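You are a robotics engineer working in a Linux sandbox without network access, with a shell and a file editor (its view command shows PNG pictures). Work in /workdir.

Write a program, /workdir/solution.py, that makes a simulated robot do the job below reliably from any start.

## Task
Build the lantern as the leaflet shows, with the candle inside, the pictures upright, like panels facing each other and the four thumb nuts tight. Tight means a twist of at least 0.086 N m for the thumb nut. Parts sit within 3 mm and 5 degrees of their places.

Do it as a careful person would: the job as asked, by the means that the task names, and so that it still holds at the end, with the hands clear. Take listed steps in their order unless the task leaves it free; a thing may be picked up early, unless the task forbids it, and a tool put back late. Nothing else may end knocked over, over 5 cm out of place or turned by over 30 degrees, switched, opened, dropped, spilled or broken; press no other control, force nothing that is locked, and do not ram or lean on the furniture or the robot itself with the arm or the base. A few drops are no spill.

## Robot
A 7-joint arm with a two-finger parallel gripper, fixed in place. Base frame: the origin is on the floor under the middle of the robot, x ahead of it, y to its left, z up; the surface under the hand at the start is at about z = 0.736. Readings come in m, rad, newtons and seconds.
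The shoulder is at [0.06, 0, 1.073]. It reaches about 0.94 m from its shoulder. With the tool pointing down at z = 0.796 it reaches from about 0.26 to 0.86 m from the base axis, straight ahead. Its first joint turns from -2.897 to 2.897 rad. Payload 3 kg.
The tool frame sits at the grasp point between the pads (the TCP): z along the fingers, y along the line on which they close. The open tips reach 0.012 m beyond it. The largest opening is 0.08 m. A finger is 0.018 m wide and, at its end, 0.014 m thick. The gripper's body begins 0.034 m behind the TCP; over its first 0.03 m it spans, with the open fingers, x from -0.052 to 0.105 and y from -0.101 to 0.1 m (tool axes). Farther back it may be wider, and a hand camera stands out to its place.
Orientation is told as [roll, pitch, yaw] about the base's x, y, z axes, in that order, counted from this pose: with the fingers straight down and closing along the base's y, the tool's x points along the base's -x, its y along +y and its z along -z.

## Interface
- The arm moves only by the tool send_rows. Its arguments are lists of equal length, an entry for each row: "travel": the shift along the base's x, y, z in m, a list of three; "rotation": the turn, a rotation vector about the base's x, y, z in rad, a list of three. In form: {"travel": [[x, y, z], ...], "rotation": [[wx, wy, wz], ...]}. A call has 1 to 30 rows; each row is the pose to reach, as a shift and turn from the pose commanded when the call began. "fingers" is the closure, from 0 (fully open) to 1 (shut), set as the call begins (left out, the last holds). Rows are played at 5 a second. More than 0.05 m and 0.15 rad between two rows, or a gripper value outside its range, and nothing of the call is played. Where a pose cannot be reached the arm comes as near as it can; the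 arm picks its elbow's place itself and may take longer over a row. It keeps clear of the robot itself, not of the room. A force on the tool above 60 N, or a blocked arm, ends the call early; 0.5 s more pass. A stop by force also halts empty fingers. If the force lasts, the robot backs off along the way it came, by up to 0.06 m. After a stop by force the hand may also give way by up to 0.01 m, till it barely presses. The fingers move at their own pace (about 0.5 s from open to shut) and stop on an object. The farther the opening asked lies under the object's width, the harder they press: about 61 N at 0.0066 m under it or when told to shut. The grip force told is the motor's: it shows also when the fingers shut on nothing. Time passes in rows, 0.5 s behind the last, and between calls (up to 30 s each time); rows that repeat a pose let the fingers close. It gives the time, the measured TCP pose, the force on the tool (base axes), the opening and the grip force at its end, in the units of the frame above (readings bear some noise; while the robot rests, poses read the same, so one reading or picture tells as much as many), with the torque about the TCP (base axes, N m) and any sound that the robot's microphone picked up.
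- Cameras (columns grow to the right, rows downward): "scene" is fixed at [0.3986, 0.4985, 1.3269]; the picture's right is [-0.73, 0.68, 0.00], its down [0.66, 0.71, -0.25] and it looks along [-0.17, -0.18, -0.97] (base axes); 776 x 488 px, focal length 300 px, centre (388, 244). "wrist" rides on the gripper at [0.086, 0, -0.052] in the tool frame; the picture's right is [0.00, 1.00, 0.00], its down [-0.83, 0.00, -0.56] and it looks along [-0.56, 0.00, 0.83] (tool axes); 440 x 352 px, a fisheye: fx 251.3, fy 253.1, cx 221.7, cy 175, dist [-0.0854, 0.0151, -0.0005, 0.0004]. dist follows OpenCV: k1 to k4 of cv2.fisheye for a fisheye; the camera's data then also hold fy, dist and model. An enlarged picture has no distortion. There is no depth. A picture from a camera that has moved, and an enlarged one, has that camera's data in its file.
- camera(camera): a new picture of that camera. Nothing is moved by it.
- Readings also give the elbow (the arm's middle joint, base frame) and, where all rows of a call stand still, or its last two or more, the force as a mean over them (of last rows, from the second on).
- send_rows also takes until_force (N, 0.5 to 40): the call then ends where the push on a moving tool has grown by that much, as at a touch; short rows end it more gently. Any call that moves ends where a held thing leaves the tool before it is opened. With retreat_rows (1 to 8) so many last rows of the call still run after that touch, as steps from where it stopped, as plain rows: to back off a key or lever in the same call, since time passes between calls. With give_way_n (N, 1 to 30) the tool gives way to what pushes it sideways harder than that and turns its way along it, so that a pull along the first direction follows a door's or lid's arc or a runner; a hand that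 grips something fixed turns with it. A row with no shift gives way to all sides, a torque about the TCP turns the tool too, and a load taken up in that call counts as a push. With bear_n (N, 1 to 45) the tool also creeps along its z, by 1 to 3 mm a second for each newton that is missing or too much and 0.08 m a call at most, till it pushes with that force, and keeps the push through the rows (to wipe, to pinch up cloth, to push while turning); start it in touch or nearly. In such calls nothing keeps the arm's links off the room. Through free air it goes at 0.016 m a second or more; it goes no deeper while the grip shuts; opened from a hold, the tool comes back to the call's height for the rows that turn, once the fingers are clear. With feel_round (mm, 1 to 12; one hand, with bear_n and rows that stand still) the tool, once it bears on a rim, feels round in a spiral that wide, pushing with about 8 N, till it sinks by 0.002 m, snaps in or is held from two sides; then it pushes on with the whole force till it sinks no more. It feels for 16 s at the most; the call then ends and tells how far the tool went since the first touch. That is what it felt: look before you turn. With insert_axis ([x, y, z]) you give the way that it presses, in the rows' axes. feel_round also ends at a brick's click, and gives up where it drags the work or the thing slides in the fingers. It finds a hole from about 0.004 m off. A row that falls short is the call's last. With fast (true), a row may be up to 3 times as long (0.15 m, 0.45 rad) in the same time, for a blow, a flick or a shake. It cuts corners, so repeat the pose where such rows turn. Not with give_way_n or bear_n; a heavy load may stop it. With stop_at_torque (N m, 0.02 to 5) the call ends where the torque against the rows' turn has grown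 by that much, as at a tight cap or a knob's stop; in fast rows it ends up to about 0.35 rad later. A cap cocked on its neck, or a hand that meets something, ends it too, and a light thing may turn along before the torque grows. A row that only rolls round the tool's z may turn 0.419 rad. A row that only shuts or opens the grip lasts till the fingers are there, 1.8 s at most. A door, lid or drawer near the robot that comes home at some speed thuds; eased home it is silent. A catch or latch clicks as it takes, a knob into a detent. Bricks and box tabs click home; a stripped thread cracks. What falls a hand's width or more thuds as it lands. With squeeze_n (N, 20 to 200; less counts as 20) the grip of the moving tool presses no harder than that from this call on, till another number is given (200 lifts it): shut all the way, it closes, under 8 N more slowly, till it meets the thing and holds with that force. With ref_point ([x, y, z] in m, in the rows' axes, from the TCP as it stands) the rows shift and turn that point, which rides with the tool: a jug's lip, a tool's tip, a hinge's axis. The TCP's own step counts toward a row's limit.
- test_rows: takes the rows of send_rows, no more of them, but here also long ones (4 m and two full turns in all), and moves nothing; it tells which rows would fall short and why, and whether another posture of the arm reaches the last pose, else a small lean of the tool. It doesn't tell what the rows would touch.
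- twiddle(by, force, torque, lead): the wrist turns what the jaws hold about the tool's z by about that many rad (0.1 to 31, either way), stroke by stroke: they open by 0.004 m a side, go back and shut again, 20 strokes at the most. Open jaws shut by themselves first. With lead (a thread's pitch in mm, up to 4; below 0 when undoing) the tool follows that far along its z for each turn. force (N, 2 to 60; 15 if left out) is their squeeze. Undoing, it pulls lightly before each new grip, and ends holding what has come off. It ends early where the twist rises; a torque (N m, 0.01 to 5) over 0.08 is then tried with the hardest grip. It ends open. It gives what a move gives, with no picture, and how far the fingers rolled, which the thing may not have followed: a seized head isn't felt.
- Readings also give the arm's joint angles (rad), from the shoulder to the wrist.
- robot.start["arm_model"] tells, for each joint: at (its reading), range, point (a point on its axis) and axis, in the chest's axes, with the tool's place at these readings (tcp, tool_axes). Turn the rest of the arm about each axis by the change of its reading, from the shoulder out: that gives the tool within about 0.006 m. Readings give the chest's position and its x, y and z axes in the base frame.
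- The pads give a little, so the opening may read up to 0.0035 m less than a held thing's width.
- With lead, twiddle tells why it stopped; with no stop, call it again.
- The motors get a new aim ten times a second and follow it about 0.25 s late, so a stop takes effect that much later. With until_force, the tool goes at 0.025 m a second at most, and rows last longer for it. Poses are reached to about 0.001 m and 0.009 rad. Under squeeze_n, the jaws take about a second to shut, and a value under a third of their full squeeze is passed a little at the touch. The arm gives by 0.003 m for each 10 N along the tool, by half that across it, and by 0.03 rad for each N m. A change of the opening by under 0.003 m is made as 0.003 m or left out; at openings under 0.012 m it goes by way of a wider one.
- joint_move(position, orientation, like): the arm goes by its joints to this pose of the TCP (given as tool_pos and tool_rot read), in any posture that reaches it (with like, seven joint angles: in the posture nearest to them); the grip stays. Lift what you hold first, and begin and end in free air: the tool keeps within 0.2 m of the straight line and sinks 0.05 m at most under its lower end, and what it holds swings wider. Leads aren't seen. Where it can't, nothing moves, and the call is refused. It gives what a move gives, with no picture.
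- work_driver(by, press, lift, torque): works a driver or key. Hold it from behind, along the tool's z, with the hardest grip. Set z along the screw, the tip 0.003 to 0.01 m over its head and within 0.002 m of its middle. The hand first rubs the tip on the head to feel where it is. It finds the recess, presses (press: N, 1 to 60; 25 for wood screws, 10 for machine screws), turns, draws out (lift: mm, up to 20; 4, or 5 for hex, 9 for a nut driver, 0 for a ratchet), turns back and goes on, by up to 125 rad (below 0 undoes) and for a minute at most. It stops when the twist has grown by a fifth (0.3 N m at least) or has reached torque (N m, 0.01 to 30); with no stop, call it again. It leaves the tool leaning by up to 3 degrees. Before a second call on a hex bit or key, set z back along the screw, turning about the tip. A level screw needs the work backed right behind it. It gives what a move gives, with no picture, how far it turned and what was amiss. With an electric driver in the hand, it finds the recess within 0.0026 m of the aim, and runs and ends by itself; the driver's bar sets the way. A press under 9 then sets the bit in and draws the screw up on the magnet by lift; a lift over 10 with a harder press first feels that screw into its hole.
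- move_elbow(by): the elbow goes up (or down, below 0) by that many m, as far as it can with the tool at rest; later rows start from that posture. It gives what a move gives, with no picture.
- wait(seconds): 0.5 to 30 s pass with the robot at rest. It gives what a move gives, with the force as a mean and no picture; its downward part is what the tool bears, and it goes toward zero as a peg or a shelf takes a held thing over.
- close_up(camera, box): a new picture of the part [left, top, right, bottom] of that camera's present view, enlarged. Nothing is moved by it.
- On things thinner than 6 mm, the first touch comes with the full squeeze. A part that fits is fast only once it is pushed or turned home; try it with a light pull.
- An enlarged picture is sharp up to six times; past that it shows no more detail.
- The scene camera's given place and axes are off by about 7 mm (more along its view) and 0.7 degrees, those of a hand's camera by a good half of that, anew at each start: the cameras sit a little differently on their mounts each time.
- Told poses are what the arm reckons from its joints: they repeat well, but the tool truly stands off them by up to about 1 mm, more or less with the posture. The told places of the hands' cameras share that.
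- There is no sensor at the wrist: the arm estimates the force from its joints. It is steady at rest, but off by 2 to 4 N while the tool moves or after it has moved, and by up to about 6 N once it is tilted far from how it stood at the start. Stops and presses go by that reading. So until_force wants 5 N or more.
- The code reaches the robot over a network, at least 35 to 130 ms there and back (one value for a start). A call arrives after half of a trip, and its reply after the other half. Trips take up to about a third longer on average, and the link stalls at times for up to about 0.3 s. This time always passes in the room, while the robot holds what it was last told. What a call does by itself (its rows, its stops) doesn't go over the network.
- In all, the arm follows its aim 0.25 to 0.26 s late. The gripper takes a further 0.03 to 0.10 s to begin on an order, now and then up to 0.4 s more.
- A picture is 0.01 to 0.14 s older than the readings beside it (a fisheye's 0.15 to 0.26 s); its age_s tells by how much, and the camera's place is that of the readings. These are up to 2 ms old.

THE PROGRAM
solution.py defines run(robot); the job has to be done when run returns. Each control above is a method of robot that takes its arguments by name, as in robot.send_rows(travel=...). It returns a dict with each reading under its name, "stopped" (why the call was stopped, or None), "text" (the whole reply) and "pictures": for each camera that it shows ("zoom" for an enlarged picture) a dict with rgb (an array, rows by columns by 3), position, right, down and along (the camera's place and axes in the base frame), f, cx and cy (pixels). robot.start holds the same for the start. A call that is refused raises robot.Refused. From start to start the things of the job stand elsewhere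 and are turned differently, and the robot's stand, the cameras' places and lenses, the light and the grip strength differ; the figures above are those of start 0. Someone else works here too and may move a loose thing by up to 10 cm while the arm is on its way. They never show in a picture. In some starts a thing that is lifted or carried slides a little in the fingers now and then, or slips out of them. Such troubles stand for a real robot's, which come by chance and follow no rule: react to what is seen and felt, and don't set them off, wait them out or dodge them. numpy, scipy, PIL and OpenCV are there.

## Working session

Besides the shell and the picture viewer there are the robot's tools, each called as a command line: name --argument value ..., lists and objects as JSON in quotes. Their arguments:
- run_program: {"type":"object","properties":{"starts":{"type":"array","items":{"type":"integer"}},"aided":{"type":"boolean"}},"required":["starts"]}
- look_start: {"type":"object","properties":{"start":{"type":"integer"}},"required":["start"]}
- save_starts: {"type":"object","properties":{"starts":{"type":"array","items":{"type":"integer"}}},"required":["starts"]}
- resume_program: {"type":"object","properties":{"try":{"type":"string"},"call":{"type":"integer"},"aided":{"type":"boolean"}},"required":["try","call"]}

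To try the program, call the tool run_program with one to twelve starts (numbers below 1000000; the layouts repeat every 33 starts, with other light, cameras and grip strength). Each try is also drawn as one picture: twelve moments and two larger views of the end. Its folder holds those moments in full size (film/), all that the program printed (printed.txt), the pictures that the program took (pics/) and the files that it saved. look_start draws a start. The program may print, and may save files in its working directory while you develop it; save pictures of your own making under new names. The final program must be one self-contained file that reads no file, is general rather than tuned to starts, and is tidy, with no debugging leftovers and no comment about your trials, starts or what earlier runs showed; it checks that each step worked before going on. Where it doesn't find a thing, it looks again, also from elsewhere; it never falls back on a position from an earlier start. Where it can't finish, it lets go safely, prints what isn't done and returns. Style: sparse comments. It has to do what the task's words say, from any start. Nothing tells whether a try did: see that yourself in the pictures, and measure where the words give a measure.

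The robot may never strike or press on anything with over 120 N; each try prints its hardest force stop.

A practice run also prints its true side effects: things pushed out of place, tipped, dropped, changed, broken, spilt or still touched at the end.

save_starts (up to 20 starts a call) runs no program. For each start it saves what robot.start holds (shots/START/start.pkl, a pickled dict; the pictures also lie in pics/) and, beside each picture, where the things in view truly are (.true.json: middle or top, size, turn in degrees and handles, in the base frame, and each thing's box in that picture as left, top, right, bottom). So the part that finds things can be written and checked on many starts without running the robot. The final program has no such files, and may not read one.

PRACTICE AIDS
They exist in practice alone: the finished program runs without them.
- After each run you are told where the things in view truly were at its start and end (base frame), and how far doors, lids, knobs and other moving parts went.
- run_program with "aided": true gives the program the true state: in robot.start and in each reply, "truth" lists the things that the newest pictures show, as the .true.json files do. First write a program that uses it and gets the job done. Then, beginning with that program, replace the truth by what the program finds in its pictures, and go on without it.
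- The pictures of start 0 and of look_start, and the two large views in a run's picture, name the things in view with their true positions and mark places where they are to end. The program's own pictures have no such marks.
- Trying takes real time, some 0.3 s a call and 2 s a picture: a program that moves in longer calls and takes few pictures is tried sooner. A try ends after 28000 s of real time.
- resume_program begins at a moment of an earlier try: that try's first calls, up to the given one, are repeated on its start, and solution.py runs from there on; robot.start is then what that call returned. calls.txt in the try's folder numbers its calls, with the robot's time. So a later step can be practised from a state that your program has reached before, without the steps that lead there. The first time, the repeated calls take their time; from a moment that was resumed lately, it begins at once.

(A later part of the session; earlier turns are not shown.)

View /workdir/v/a.png

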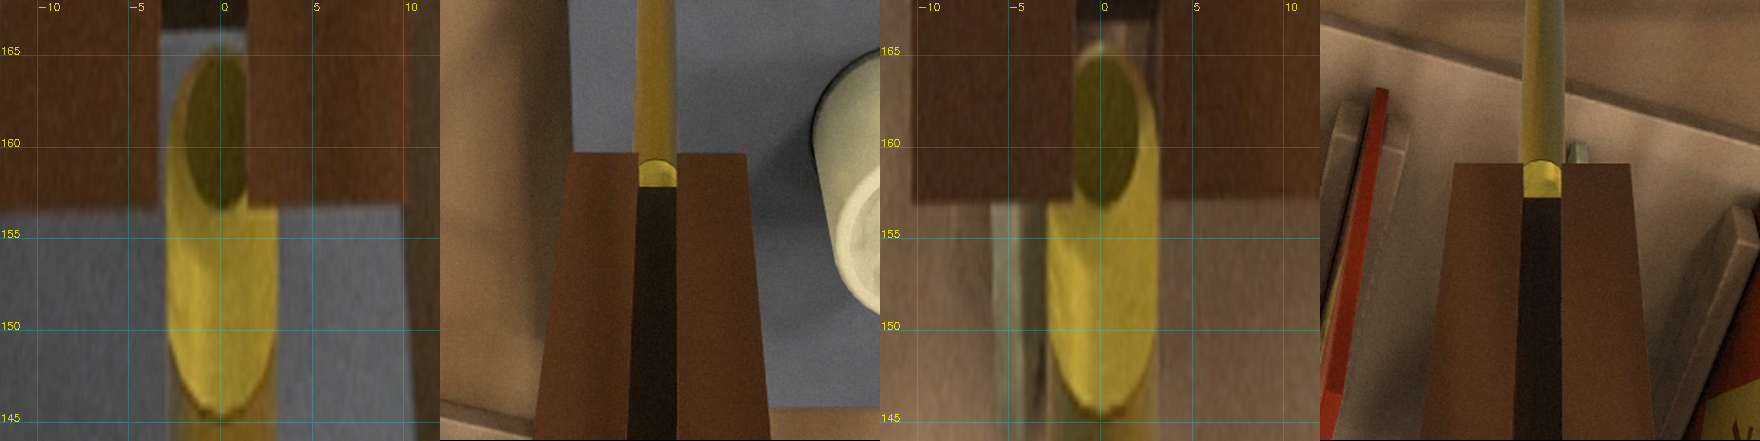

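```bash
cd /workdir && ls src dev && wc -l src/*.py && cat src/10_geom.py src/20_arm.py
```

```text
dev:
build.sh
e0.py
e1.py
e2.py
e3.py
hooks.py
lay.py
ld.py
lib0.py
mont.py
sf.py
t1.py
t2.py
t3.py
t4.py
t5.py
t6.py
t7.py
t8.py
t9.py
viz.py

src:
10_geom.py
20_arm.py
25_fit.py
27_parts.py
30_calib.py
35_hunt.py
40_room.py
45_scene.py
50_hand.py
60_build.py
  108 src/10_geom.py
  214 src/20_arm.py
  195 src/25_fit.py
   86 src/27_parts.py
   39 src/30_calib.py
   80 src/35_hunt.py
   97 src/40_room.py
  140 src/45_scene.py
  112 src/50_hand.py
   57 src/60_build.py
 1128 total
import copy
import itertools
from functools import cached_property

import cv2
import numpy as np
from scipy import ndimage
from scipy.optimize import least_squares
from scipy.spatial import ConvexHull, cKDTree
from scipy.spatial.transform import Rotation

UP = np.array([0.0, 0.0, 1.0])
QUARTER = np.pi / 2


class Trouble(Exception):
    """A step did not work out."""


# ---------------------------------------------------------------- geometry

def unit(v):
    v = np.asarray(v, float)
    return v / (np.linalg.norm(v, axis=-1, keepdims=True) + 1e-12)


def norm(v):
    return np.linalg.norm(v, axis=-1)


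def wrap(angle, period=2 * np.pi):
    return (angle + period / 2) % period - period / 2


def turn(vector):
    return cv2.Rodrigues(np.asarray(vector, float))[0]


def turn_of(matrix):
    return Rotation.from_matrix(matrix).as_rotvec()


def heading(angle):
    return np.array([np.cos(angle), np.sin(angle), 0.0])


def bearing(v):
    return np.arctan2(v[1], v[0])


def swing(a, b):
    """The shortest turn that takes direction a to direction b, as a rotation vector."""
    axis = np.cross(a, b)
    return unit(axis) * np.arctan2(norm(axis), np.dot(a, b))


def grid(*axes):
    return np.stack(np.meshgrid(*axes, indexing="ij"), -1).reshape(-1, len(axes)).astype(float)


class Pose:
    def __init__(self, p=(0, 0, 0), R=None):
        self.p = np.array(p, float)
        self.R = np.eye(3) if R is None else np.array(R, float)

    def __matmul__(self, other):
        return Pose(self.out(other.p), self.R @ other.R)

    def out(self, points):
        return np.asarray(points, float) @ self.R.T + self.p

    def into(self, points):
        return (np.asarray(points, float) - self.p) @ self.R

    def inv(self):
        return Pose(-self.p @ self.R, self.R.T)

    def shifted(self, d):
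        return Pose(self.p + d, self.R)

    def raised(self, dz):
        return self.shifted(UP * dz)

    def at_height(self, z):
        return self.raised(z - self.p[2])

    def turned(self, vector, about=None):
        about = self.p if about is None else about
        R = turn(vector)
        return Pose(about + R @ (self.p - about), R @ self.R)

    @property
    def axis(self):
        return self.R[:, 2]

    @property
    def yaw(self):
        return bearing(self.R[:, 0])

    @property
    def tilt(self):
        return np.arccos(np.clip(self.R[2, 2], -1, 1))


def upright(p, yaw=0.0):
    return Pose(p, turn(UP * yaw))


# ---------------------------------------------------------------- arm and hand camera

SHOULDER = np.array([0.06, 0.0, 1.073])
TOOL_DOWN = np.diag([-1.0, 1.0, -1.0])
UPPER_ARM, FOREARM = 0.3266, 0.3928
ROLL_MIDDLE, ROLL_HALF = 0.785, 2.86
MOUNT = Pose([0.0862, 0, -0.0525], turn([0, -0.5969, 0]) @ turn(UP * QUARTER))


def tool_pose(p, yaw, lean=(0, 0, 0)):
    """The hand camera looks along yaw; lean is a rotation vector that tips the tool."""
    return Pose(p, turn(lean) @ turn(UP * yaw) @ TOOL_DOWN)


def yaw_and_lean(tool):
    """Inverse of tool_pose, with the yaw on the branch that the last joint can reach."""
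    lean = swing(-UP, tool.axis)
    yaw = bearing(-(turn(-lean) @ tool.R)[:, 0])
    middle = bearing(tool.p - SHOULDER) + ROLL_MIDDLE
    return middle + wrap(yaw - middle), lean


def posture(tool):
    """Wrist, elbow, the last joint's angle from mid range and the wrist's bend, elbow up."""
    flange = tool.out([0, 0, -0.207])
    forearm = unit(flange - SHOULDER) - 0.3 * UP
    for _ in range(4):
        side = unit(forearm - (forearm @ tool.axis) * tool.axis)
        wrist = flange - 0.088 * side
        span = wrist - SHOULDER
        ahead, length = heading(bearing(span)), min(norm(span), UPPER_ARM + FOREARM - 1e-4)
        dip = np.arccos((FOREARM ** 2 + length ** 2 - UPPER_ARM ** 2) / (2 * FOREARM * length))
        slope = np.arctan2(span[2], span @ ahead) - dip
        forearm = np.cos(slope - 0.212) * ahead + np.sin(slope - 0.212) * UP
    elbow = wrist - FOREARM * (np.cos(slope) * ahead + np.sin(slope) * UP)
    roll = wrap(np.arctan2(-side @ tool.R[:, 1], -side @ tool.R[:, 0]) - ROLL_MIDDLE)
    return wrist, elbow, roll, np.arccos(forearm @ tool.axis)


def reachable(tool, stretch=0.705):
    wrist, _, roll, bend = posture(tool)
    return 0.24 < norm(wrist - SHOULDER) < stretch and abs(roll) < ROLL_HALF - 0.12 and bend > 0.3


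def within_reach(tool):
    for _ in range(3):
        excess = norm(posture(tool)[0] - SHOULDER) - 0.712
        if excess > 0:
            tool = tool.shifted(-excess * heading(bearing(tool.p - SHOULDER)))
    return tool


def between(start, goal, step):
    """Poses that lead from start to goal, gently at both ends."""
    (yaw0, lean0), (yaw1, lean1) = yaw_and_lean(start), yaw_and_lean(goal)
    angle = np.hypot(yaw1 - yaw0, norm(lean1 - lean0))
    count = int(1.4 * max(norm(goal.p - start.p) / step, angle / 0.12)) + 1
    times = np.arange(1, count + 1) / count
    return [within_reach(tool_pose(start.p + t * (goal.p - start.p), yaw0 + t * (yaw1 - yaw0), lean0 + t * (lean1 - lean0)))
            for t in times - 0.08 * np.sin(2 * np.pi * times)]


class View:
    """A pinhole picture with the pose of its camera."""

    def __init__(self, picture, correction=Pose()):
        self.rgb = np.ascontiguousarray(picture["rgb"], np.uint8)
        self.f = picture["f"]
        self.centre = np.array([picture["cx"], picture["cy"]]) - 0.5
        axes = np.array([picture["right"], picture["down"], picture["along"]]).T
        self.told = Pose(picture["position"], Rotation.from_matrix(axes).as_matrix())
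        self.eye = self.told @ correction
        self.tool = self.told @ MOUNT.inv()
        self.opening = 0.08

    def project(self, points):
        c = self.eye.into(points)
        return c[..., :2] / np.maximum(c[..., 2:], 1e-3) * self.f + self.centre

    def rays(self, pixels):
        flat = (np.asarray(pixels, float) - self.centre) / self.f
        return unit(np.concatenate([flat, np.ones_like(flat[..., :1])], -1)) @ self.eye.R.T

    def on_level(self, pixels, z):
        rays = self.rays(pixels)
        return self.eye.p + rays * (z - self.eye.p[2]) / np.minimum(rays[..., 2:], -1e-3)

    def covers(self, pixels, margin=1):
        return np.all((pixels >= margin) & (pixels <= np.array(self.rgb.shape[1::-1]) - 1 - margin), -1)

    def colours(self, points):
        column, row = np.moveaxis(np.clip(np.rint(self.project(points)), 0, len(self.rgb) - 1).astype(int), -1, 0)
        return self.smooth[row, column]

    def in_hand(self):
        """The same picture, placed in the tool's frame."""
        view = copy.copy(self)
        view.eye, view.tool = self.tool.inv() @ self.eye, Pose()
        return view

    @cached_property
    def smooth(self):
        return cv2.GaussianBlur(self.rgb.astype(np.float32), (0, 0), 0.9)

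    @cached_property
    def edges(self):
        """Edge points to a fraction of a pixel, and the angles of their normals."""
        image = np.sqrt(self.smooth + 60)
        gx, gy = cv2.Scharr(image, -1, 1, 0) / 32, cv2.Scharr(image, -1, 0, 1) / 32
        xx, xy, yy = (gx * gx).sum(2), (gx * gy).sum(2), (gy * gy).sum(2)
        strength = np.sqrt((xx + yy + np.hypot(xx - yy, 2 * xy)) / 2)
        at = np.argwhere(strength > max(0.04, 3.3 * np.percentile(strength, 25))).T
        peak, angle = strength[tuple(at)], np.arctan2(2 * xy, xx - yy)[tuple(at)] / 2
        step = np.array([np.sin(angle), np.cos(angle)])
        ahead, behind = (ndimage.map_coordinates(strength, at + s * step, order=1, cval=99) for s in (1, -1))
        keep = (peak > ahead) & (peak >= behind)
        ridges = np.zeros(strength.shape, np.uint8)
        ridges[tuple(at[:, keep])] = 1
        chain = cv2.connectedComponents(ridges)[1][tuple(at)]
        keep &= np.bincount(chain, peak)[chain] > 0.7
        shift = (ahead - behind)[keep] / (2 * (2 * peak - ahead - behind)[keep])
        return (at[:, keep] + shift * step[:, keep]).T[:, ::-1], angle[keep]

    @cached_property
    def edge_maps(self):
        """For eight directions, each pixel's distance to the nearest such edge point and its number."""
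        pixels, angle = self.edges
        column, row = np.rint(pixels).astype(int).T
        distance, number = [], []
        for direction in np.arange(8) * np.pi / 8:
            chosen = np.flatnonzero(np.abs(wrap(angle - direction, np.pi)) < 0.4)
            owner = np.full(self.rgb.shape[:2], -1, np.int32)
            owner[row[chosen], column[chosen]] = chosen
            far, label = cv2.distanceTransformWithLabels(np.uint8(owner < 0), cv2.DIST_L2, 5, labelType=cv2.DIST_LABEL_PIXEL)
            distance.append(np.minimum(far, 999).astype(np.float16))
            number.append(np.r_[0, owner[owner >= 0]].astype(np.uint16)[label])
        return np.array(distance), np.array(number)


class Arm:
    def __init__(self, robot):
        self.robot = robot
        self.lens = robot.start["pictures"]["wrist"]
        self.correction = Pose()
        self.note(robot.start)
        self.aim = self.tool

    def note(self, reply):
        self.reply = reply
        self.tool = Pose(reply["tool_pos"], Rotation.from_euler("xyz", reply["tool_rot"]).as_matrix() @ TOOL_DOWN)
        self.opening = reply["grip_width"]
        self.force = np.array(reply.get("mean force", reply["contact_force"]))

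    def rows(self, poses):
        return dict(travel=[(q.p - self.aim.p).tolist() for q in poses],
                    rotation=[turn_of(q.R @ self.aim.R.T).tolist() for q in poses])

    def play(self, poses, **options):
        for i in range(0, len(poses), 30):
            batch = poses[i:i + 30]
            self.note(self.robot.send_rows(**self.rows(batch), **options))
            if self.reply["stopped"]:
                self.aim = self.tool
                return self.reply["stopped"]
            self.aim = batch[-1]
        return None

    def move(self, *goals, step=0.04, rest=0, **options):
        poses = [pose for a, b in zip((self.aim,) + goals, goals) for pose in between(a, b, step)]
        return self.play(poses + poses[-1:] * rest, **options)

    def settle(self, *goals, tip=(0, 0, 0), tolerance=0.001):
        """Moves through free air, and corrects until that point of the tool is at the last goal."""
        self.move(*goals, rest=4)
        goal = within_reach(goals[-1])
        for _ in range(4):
            if self.reply["stopped"]:
                raise Trouble("the arm was stopped on its way")
            if norm((self.tool.out(tip) - goal.out(tip)) * [1, 1, 0.3]) < tolerance:
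                break
            self.aim = self.tool
            self.move(goal, rest=3)

    def open_to(self, width):
        self.move(self.aim, rest=2, fingers=1 - width / 0.08)

    def shut(self, squeeze):
        self.move(self.aim, rest=5, fingers=1, squeeze_n=squeeze)

    def lens_pixel(self, flat):
        radius = norm(flat) + 1e-9
        angle = np.arctan(radius)
        bent = angle * (1 + sum(k * angle ** (2 * i + 2) for i, k in enumerate(self.lens["dist"])))
        return flat * bent / radius * [self.lens["f"], self.lens["fy"]] + [self.lens["cx"], self.lens["cy"]]

    def shoot(self, box):
        reply = self.robot.close_up(camera="wrist", box=[int(b) for b in box])
        view = View(reply["pictures"]["zoom"], self.correction)
        view.opening = self.opening
        self.tool = view.tool
        return view

    def look(self, points, margin=0.01):
        """An enlarged picture of the hand camera that shows these points."""
        c = (self.tool @ MOUNT @ self.correction).into(np.atleast_2d(points))
        depth = np.maximum(c[:, 2:], 0.03)
        low, high = ((c[:, :2] - margin) / depth).min(0), ((c[:, :2] + margin) / depth).max(0)
        middle, half = (low + high) / 2, np.maximum((high - low) / 2, 0.14)
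        k = np.array([self.lens_pixel(middle + half * s) for s in grid([-1, 1], [-1, 1])])
        left, top = np.clip([k[:2, 0].max(), k[::2, 1].max()], 0, [400, 312])
        right, bottom = np.clip([k[2:, 0].min(), k[1::2, 1].min()], [left + 30, top + 30], [440, 352])
        return self.shoot(np.round([left, top, right, bottom]))
```

```bash
cd /workdir && cat src/25_fit.py src/27_parts.py
```

```text
# ---------------------------------------------------------------- shapes and their fit to pictures

SQUARE = np.array([[1, 1, 0], [-1, 1, 0], [-1, -1, 0], [1, -1, 0]], float)


def circle(radius, z, count=24):
    return np.array([radius * heading(a) + z * UP for a in np.arange(count) * 2 * np.pi / count])


class Shape:
    """Sampled edges, turned surfaces with moving outlines, and convex solids that hide things."""

    def __init__(self, spacing):
        self.spacing = spacing
        self.points, self.tangents = np.zeros((0, 3)), np.zeros((0, 3))
        self.turned = np.zeros((0, 5))
        self.solids = []

    def line(self, a, b, spacing=None):
        a, b = np.array(a, float), np.array(b, float)
        count = max(2, round(norm(b - a) / (spacing or self.spacing)))
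        self.points = np.vstack([self.points, a + np.outer((np.arange(count) + 0.5) / count, b - a)])
        self.tangents = np.vstack([self.tangents, np.tile(unit(b - a), (count, 1))])

    def loop(self, corners, spacing=None):
        for a, b in zip(corners, np.roll(corners, -1, 0)):
            self.line(a, b, spacing)

    def ring(self, radius, z, count, at=(0, 0, 0)):
        self.points = np.vstack([self.points, circle(radius, z, count) + at])
        self.tangents = np.vstack([self.tangents, np.cross(UP, circle(1, 0, count))])

    def solid(self, corners):
        self.solids.append((np.array(corners), np.unique(ConvexHull(corners).equations.round(7), axis=0)))

    def block(self, low, high):
        self.solid(grid(*zip(low, high)))

    def box(self, half, height, at=Pose()):
        foot, top = at.out(SQUARE * half), at.out(SQUARE * half + UP * height)
        self.loop(top)
        self.loop(foot)
        for a, b in zip(foot, top):
            self.line(a, b)
        self.solid(np.vstack([foot, top]))
        return self

    def lathe(self, profile, at=(0, 0, 0), spacing=None):
        for (r0, z0), (r1, z1) in zip(profile, profile[1:]):
            count = round((z1 - z0) / (spacing or self.spacing))
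            for t in (np.arange(count) + 0.5) / max(count, 1):
                row = [at[0], at[1], z0 + t * (z1 - z0), r0 + t * (r1 - r0), (r1 - r0) / (z1 - z0)]
                self.turned = np.vstack([self.turned, row])
        self.solid(np.vstack([circle(r, z, 16) for r, z in profile]) + at)

    @cached_property
    def corners(self):
        return np.vstack([corners for corners, _ in self.solids])

    @cached_property
    def middle(self):
        return (self.corners.min(0) + self.corners.max(0)) / 2

    def outline(self, eye):
        centre, radius, slope = self.turned[:, :3], self.turned[:, 3:4], self.turned[:, 4:]
        sight = (eye - centre) * [1, 1, 0]
        cosine = (radius + slope * (eye[2] - centre[:, 2:])) / (norm(sight)[:, None] + 1e-9)
        seen = np.abs(cosine[:, 0]) < 0.95
        points, tangents = [self.points], [self.tangents]
        for side in (1, -1):
            outward = cosine * unit(sight) + side * np.sqrt(np.abs(1 - cosine ** 2)) * np.cross(UP, unit(sight))
            points.append((centre + radius * outward)[seen])
            tangents.append(unit(UP + slope * outward)[seen])
        return np.vstack(points), np.vstack(tangents)

    def hides(self, points, eye, margin):
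        hidden = np.zeros(len(points), bool)
        for _, planes in self.solids:
            start = points @ planes[:, :3].T + planes[:, 3] - margin
            rate = (eye - points) @ planes[:, :3].T + 1e-12
            cut = -start / rate
            hidden |= np.where(rate < 0, cut, 0).max(1, initial=0) < np.where(rate > 0, cut, 1).min(1, initial=1)
        return hidden


def finger_shape():
    shape = Shape(0)
    shape.block([-0.009, 0, -0.006], [0.009, 0.0125, 0.0122])
    shape.solid(np.vstack([grid([-0.0105, 0.0105], [0.007, 0.015], [0.003]), grid([-0.0105, 0.0105], [0.012, 0.027], [-0.02, -0.04])]))
    return shape


FINGER = finger_shape()


def in_sight(view, points, others=()):
    """Which points lie in the picture, behind neither the hand nor the other (shape, pose) pairs."""
    seen = view.covers(view.project(points), 3)
    local, eye = view.tool.into(points), view.tool.into(view.eye.p)
    seen &= local[:, 2] - eye[2] > 0.33 * (eye[0] - local[:, 0])
    gap = np.array([0, view.opening / 2, 0])
    for mirror in ([1, 1, 1], [1, -1, 1]):
        seen[seen] = ~FINGER.hides(local[seen] * mirror - gap, eye * mirror - gap, 0.0008)
    for shape, pose in others:
        seen[seen] = ~shape.hides(pose.into(points[seen]), pose.into(view.eye.p), 0.0005)
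    return seen


def freedoms(x=0.0, y=0.0, z=0.0, rx=0.0, ry=0.0, rz=0.0):
    """How far a thing may be shifted and turned, along the axes that its pose is given in."""
    sizes = np.array([x, y, z, rx, ry, rz])
    return np.diag(sizes)[sizes > 0]


class Trace:
    """A shape's visible edge samples in one view."""

    def __init__(self, shape, pose, view, others):
        eye = pose.into(view.eye.p)
        points, tangents = shape.outline(eye)
        seen = ~shape.hides(points, eye, -0.00005) & in_sight(view, pose.out(points), others)
        seen &= norm(np.cross(tangents, unit(points - eye))) > 0.2
        self.view, self.points, self.tangents = view, points[seen], tangents[seen]

    def place(self, pose, free, pivot):
        view, world = self.view, pose.out(self.points)
        self.pixels = view.project(world)
        self.normals = unit(view.project(pose.out(self.points + 1e-5 * self.tangents)) - self.pixels) @ [[0, 1], [-1, 0]]
        self.bins = np.rint(bearing(self.normals.T) * 8 / np.pi).astype(int) % 8
        self.scale = view.f / view.eye.into(world)[:, 2]
        flow = free[:, None, :3] + np.cross(free[:, None, 3:], self.points - pivot)
        self.flow = (view.project(pose.out(self.points + 1e-3 * flow)) - self.pixels) * 1e3

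    def look_up(self, table, pixels):
        column, row = np.moveaxis(np.clip(np.rint(pixels), 0, table.shape[1] - 1).astype(np.int32), -1, 0)
        return table[self.bins, row, column]

    def votes(self, steps, tolerance):
        distance = self.look_up(self.view.edge_maps[0], self.pixels + np.tensordot(steps, self.flow, 1))
        return np.maximum(0, 1 - distance / (1.5 + tolerance * self.scale)).sum(-1)

    def misses(self):
        offset = self.view.edges[0][self.look_up(self.view.edge_maps[1], self.pixels)] - self.pixels
        across = np.sum(offset * self.normals, 1)
        return across, np.maximum(np.abs(across), norm(offset) - 1.5)


def fit(shape, pose, views, free, others=(), pivot=(0, 0, 0), step=0.0015, tries=4):
    """The pose within the given freedoms that best explains the edges seen, and the share it explains."""
    pivot, free = np.array(pivot, float), np.c_[free[:, :3] @ pose.R, free[:, 3:] @ pose.R]

    def moved(start, amounts):
        twist = amounts @ free
        return start @ Pose().turned(twist[3:], pivot).shifted(twist[:3])

    def traces_at(at):
        return [t for t in (Trace(shape, at, view, others) for view in views) if len(t.points) and len(t.view.edges[1])]

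    def refine(at):
        traces = traces_at(at)
        if sum(len(t.points) for t in traces) < 8:
            return at, 0.0
        for tolerance in step * np.array([1.2, 1.2, 0.8, 0.5, 0.3, 0.2, 0.2]):
            matrix, vector, hits = np.eye(len(free)) * 0.5, np.zeros(len(free)), []
            for t in traces:
                t.place(at, free, pivot)
                across, distance = t.misses()
                weight = np.maximum(0, 1 - (distance / (1.3 + tolerance * t.scale)) ** 2) ** 2
                slope = np.sum(t.flow * t.normals, 2)
                matrix += (slope * weight) @ slope.T
                vector += (slope * weight) @ across
                hits.append(weight)
            at = moved(at, np.linalg.solve(matrix, vector))
        return at, np.concatenate(hits).mean()

    traces = traces_at(pose)
    if not traces:
        return pose, 0.0
    lever = np.vstack([t.points for t in traces]) - pivot
    spans = np.array([np.percentile(norm(f[:3] + np.cross(f[3:], lever)), 80) for f in free])
    while np.prod(2 * np.rint(spans / step) + 1) > 30000:
        step *= 1.15
    steps = grid(*[np.linspace(-1, 1, 2 * n + 1) * (n > 0) for n in np.rint(spans / step).astype(int)])
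    votes = np.zeros(len(steps))
    for t in traces:
        t.place(pose, free, pivot)
        votes += np.concatenate([t.votes(steps[i:i + 2000], step) for i in range(0, len(steps), 2000)])
    results = []
    while len(results) < tries and votes.max() >= 0:
        best = steps[votes.argmax()]
        results.append(refine(moved(pose, best)))
        votes[norm((steps - best) * spans) < 1.9 * step] = -1
    return max(results, key=lambda result: result[1])


# ---------------------------------------------------------------- the parts, each with its origin under its middle

PLATE, SEAT, ROD_TOP = 0.024, 0.020, 0.162
RODS = SQUARE * 0.052
POST_LENGTH, PANEL_HEIGHT, ROOF_PLATE, BOARD = 0.125, 0.12, 0.008, 0.008
PANEL_HALF = np.array([0.045, 0.0015, 0])
NUT_RADIUS, NUT_BODY = 0.009, 0.016


def base_shape():
    shape = Shape(0.008).box(0.07, PLATE)
    shape.ring(0.02, PLATE, 32)
    for rod in RODS:
        shape.loop(rod + SQUARE * 0.0106 + UP * PLATE, 0.004)
        shape.lathe([(0.0028, PLATE), (0.0028, 0.152)], rod)
        shape.lathe([(0.003, 0.152), (0.003, 0.161), (0.002, ROD_TOP)], rod, 0.003)
        shape.ring(0.002, ROD_TOP, 10, rod)
    return shape


def post_shape():
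    shape = Shape(0.012)
    side = [[0.01, -0.01, 0], [0.01, -0.0021, 0], [0.0058, -0.0021, 0], [0.0058, 0.0021, 0], [0.01, 0.0021, 0]]
    section = np.vstack([upright([0, 0, 0], k * QUARTER).out(side) for k in range(4)])
    for z in (0, POST_LENGTH):
        shape.loop(section + UP * z, 0.002)
        shape.ring(0.0033, z, 16)
    for corner in section[np.abs(section).max(1) > 0.009]:
        shape.line(corner, corner + UP * POST_LENGTH)
    shape.block([-0.0058, -0.0058, 0], [0.0058, 0.0058, POST_LENGTH])
    for corner in SQUARE:
        shape.block(corner * 0.0021, corner * 0.01 + UP * POST_LENGTH)
    return shape


def roof_shape():
    shape = Shape(0.006).box(0.07, ROOF_PLATE)
    for rod in RODS:
        shape.ring(0.0036, ROOF_PLATE, 16, rod)
    shape.ring(0.036, ROOF_PLATE, 24)
    shape.solid(np.vstack([circle(0.035, ROOF_PLATE, 12), circle(0.008, 0.02, 12)]))
    shape.lathe([(0.01, 0.027), (0.012, 0.029), (0.012, 0.042), (0.01, 0.045)], spacing=0.006)
    return shape


def candle_shape():
    shape = Shape(0.004)
    shape.lathe([(0.019, 0), (0.019, 0.047)])
    shape.ring(0.019, 0.0, 24)
    shape.ring(0.019, 0.047, 24)
    shape.ring(0.015, 0.0478, 24)
    shape.lathe([(0.002, 0.047), (0.0044, 0.054), (0.0008, 0.066)])
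    return shape


def nut_shape():
    shape = Shape(0.0015)
    shape.lathe([(NUT_RADIUS, 0), (NUT_RADIUS, NUT_BODY), (0.0036, 0.021)])
    shape.lathe([(0.0036, 0.021), (0.0017, 0.024)])
    shape.ring(NUT_RADIUS, 0, 32)
    shape.ring(0.0032, 0, 10)
    shape.ring(NUT_RADIUS, NUT_BODY, 24)
    shape.ring(0.0017, 0.024, 6)
    return shape


RACK_ROWS = np.arange(4) * 0.045 - 0.0675
RACK_POSTS = [Pose([-0.067, y, BOARD]) for y in RACK_ROWS]
RACK_PANELS = [Pose([0.035, y + 0.0005, BOARD], turn([0.033, 0, 0])) for y in RACK_ROWS]


def rack_shape(filled):
    shape = Shape(0.012).box(0.09, BOARD)
    for post, panel in zip(RACK_POSTS, RACK_PANELS):
        shape.block(panel.p - [0.04, 0.009, 0], panel.p + [0.04, 0.009, 0.025])
        shape.block(post.p - [0.003, 0.003, 0], post.p + [0.003, 0.003, 0.025])
        if filled:
            shape.box(0.01, POST_LENGTH, post)
            shape.box(PANEL_HALF, PANEL_HEIGHT, panel)
    return shape


BASE, POST, ROOF, CANDLE, NUT = base_shape(), post_shape(), roof_shape(), candle_shape(), nut_shape()
PANEL, RACK, FULL_RACK = Shape(0.004).box(PANEL_HALF, PANEL_HEIGHT), rack_shape(False), rack_shape(True)
```

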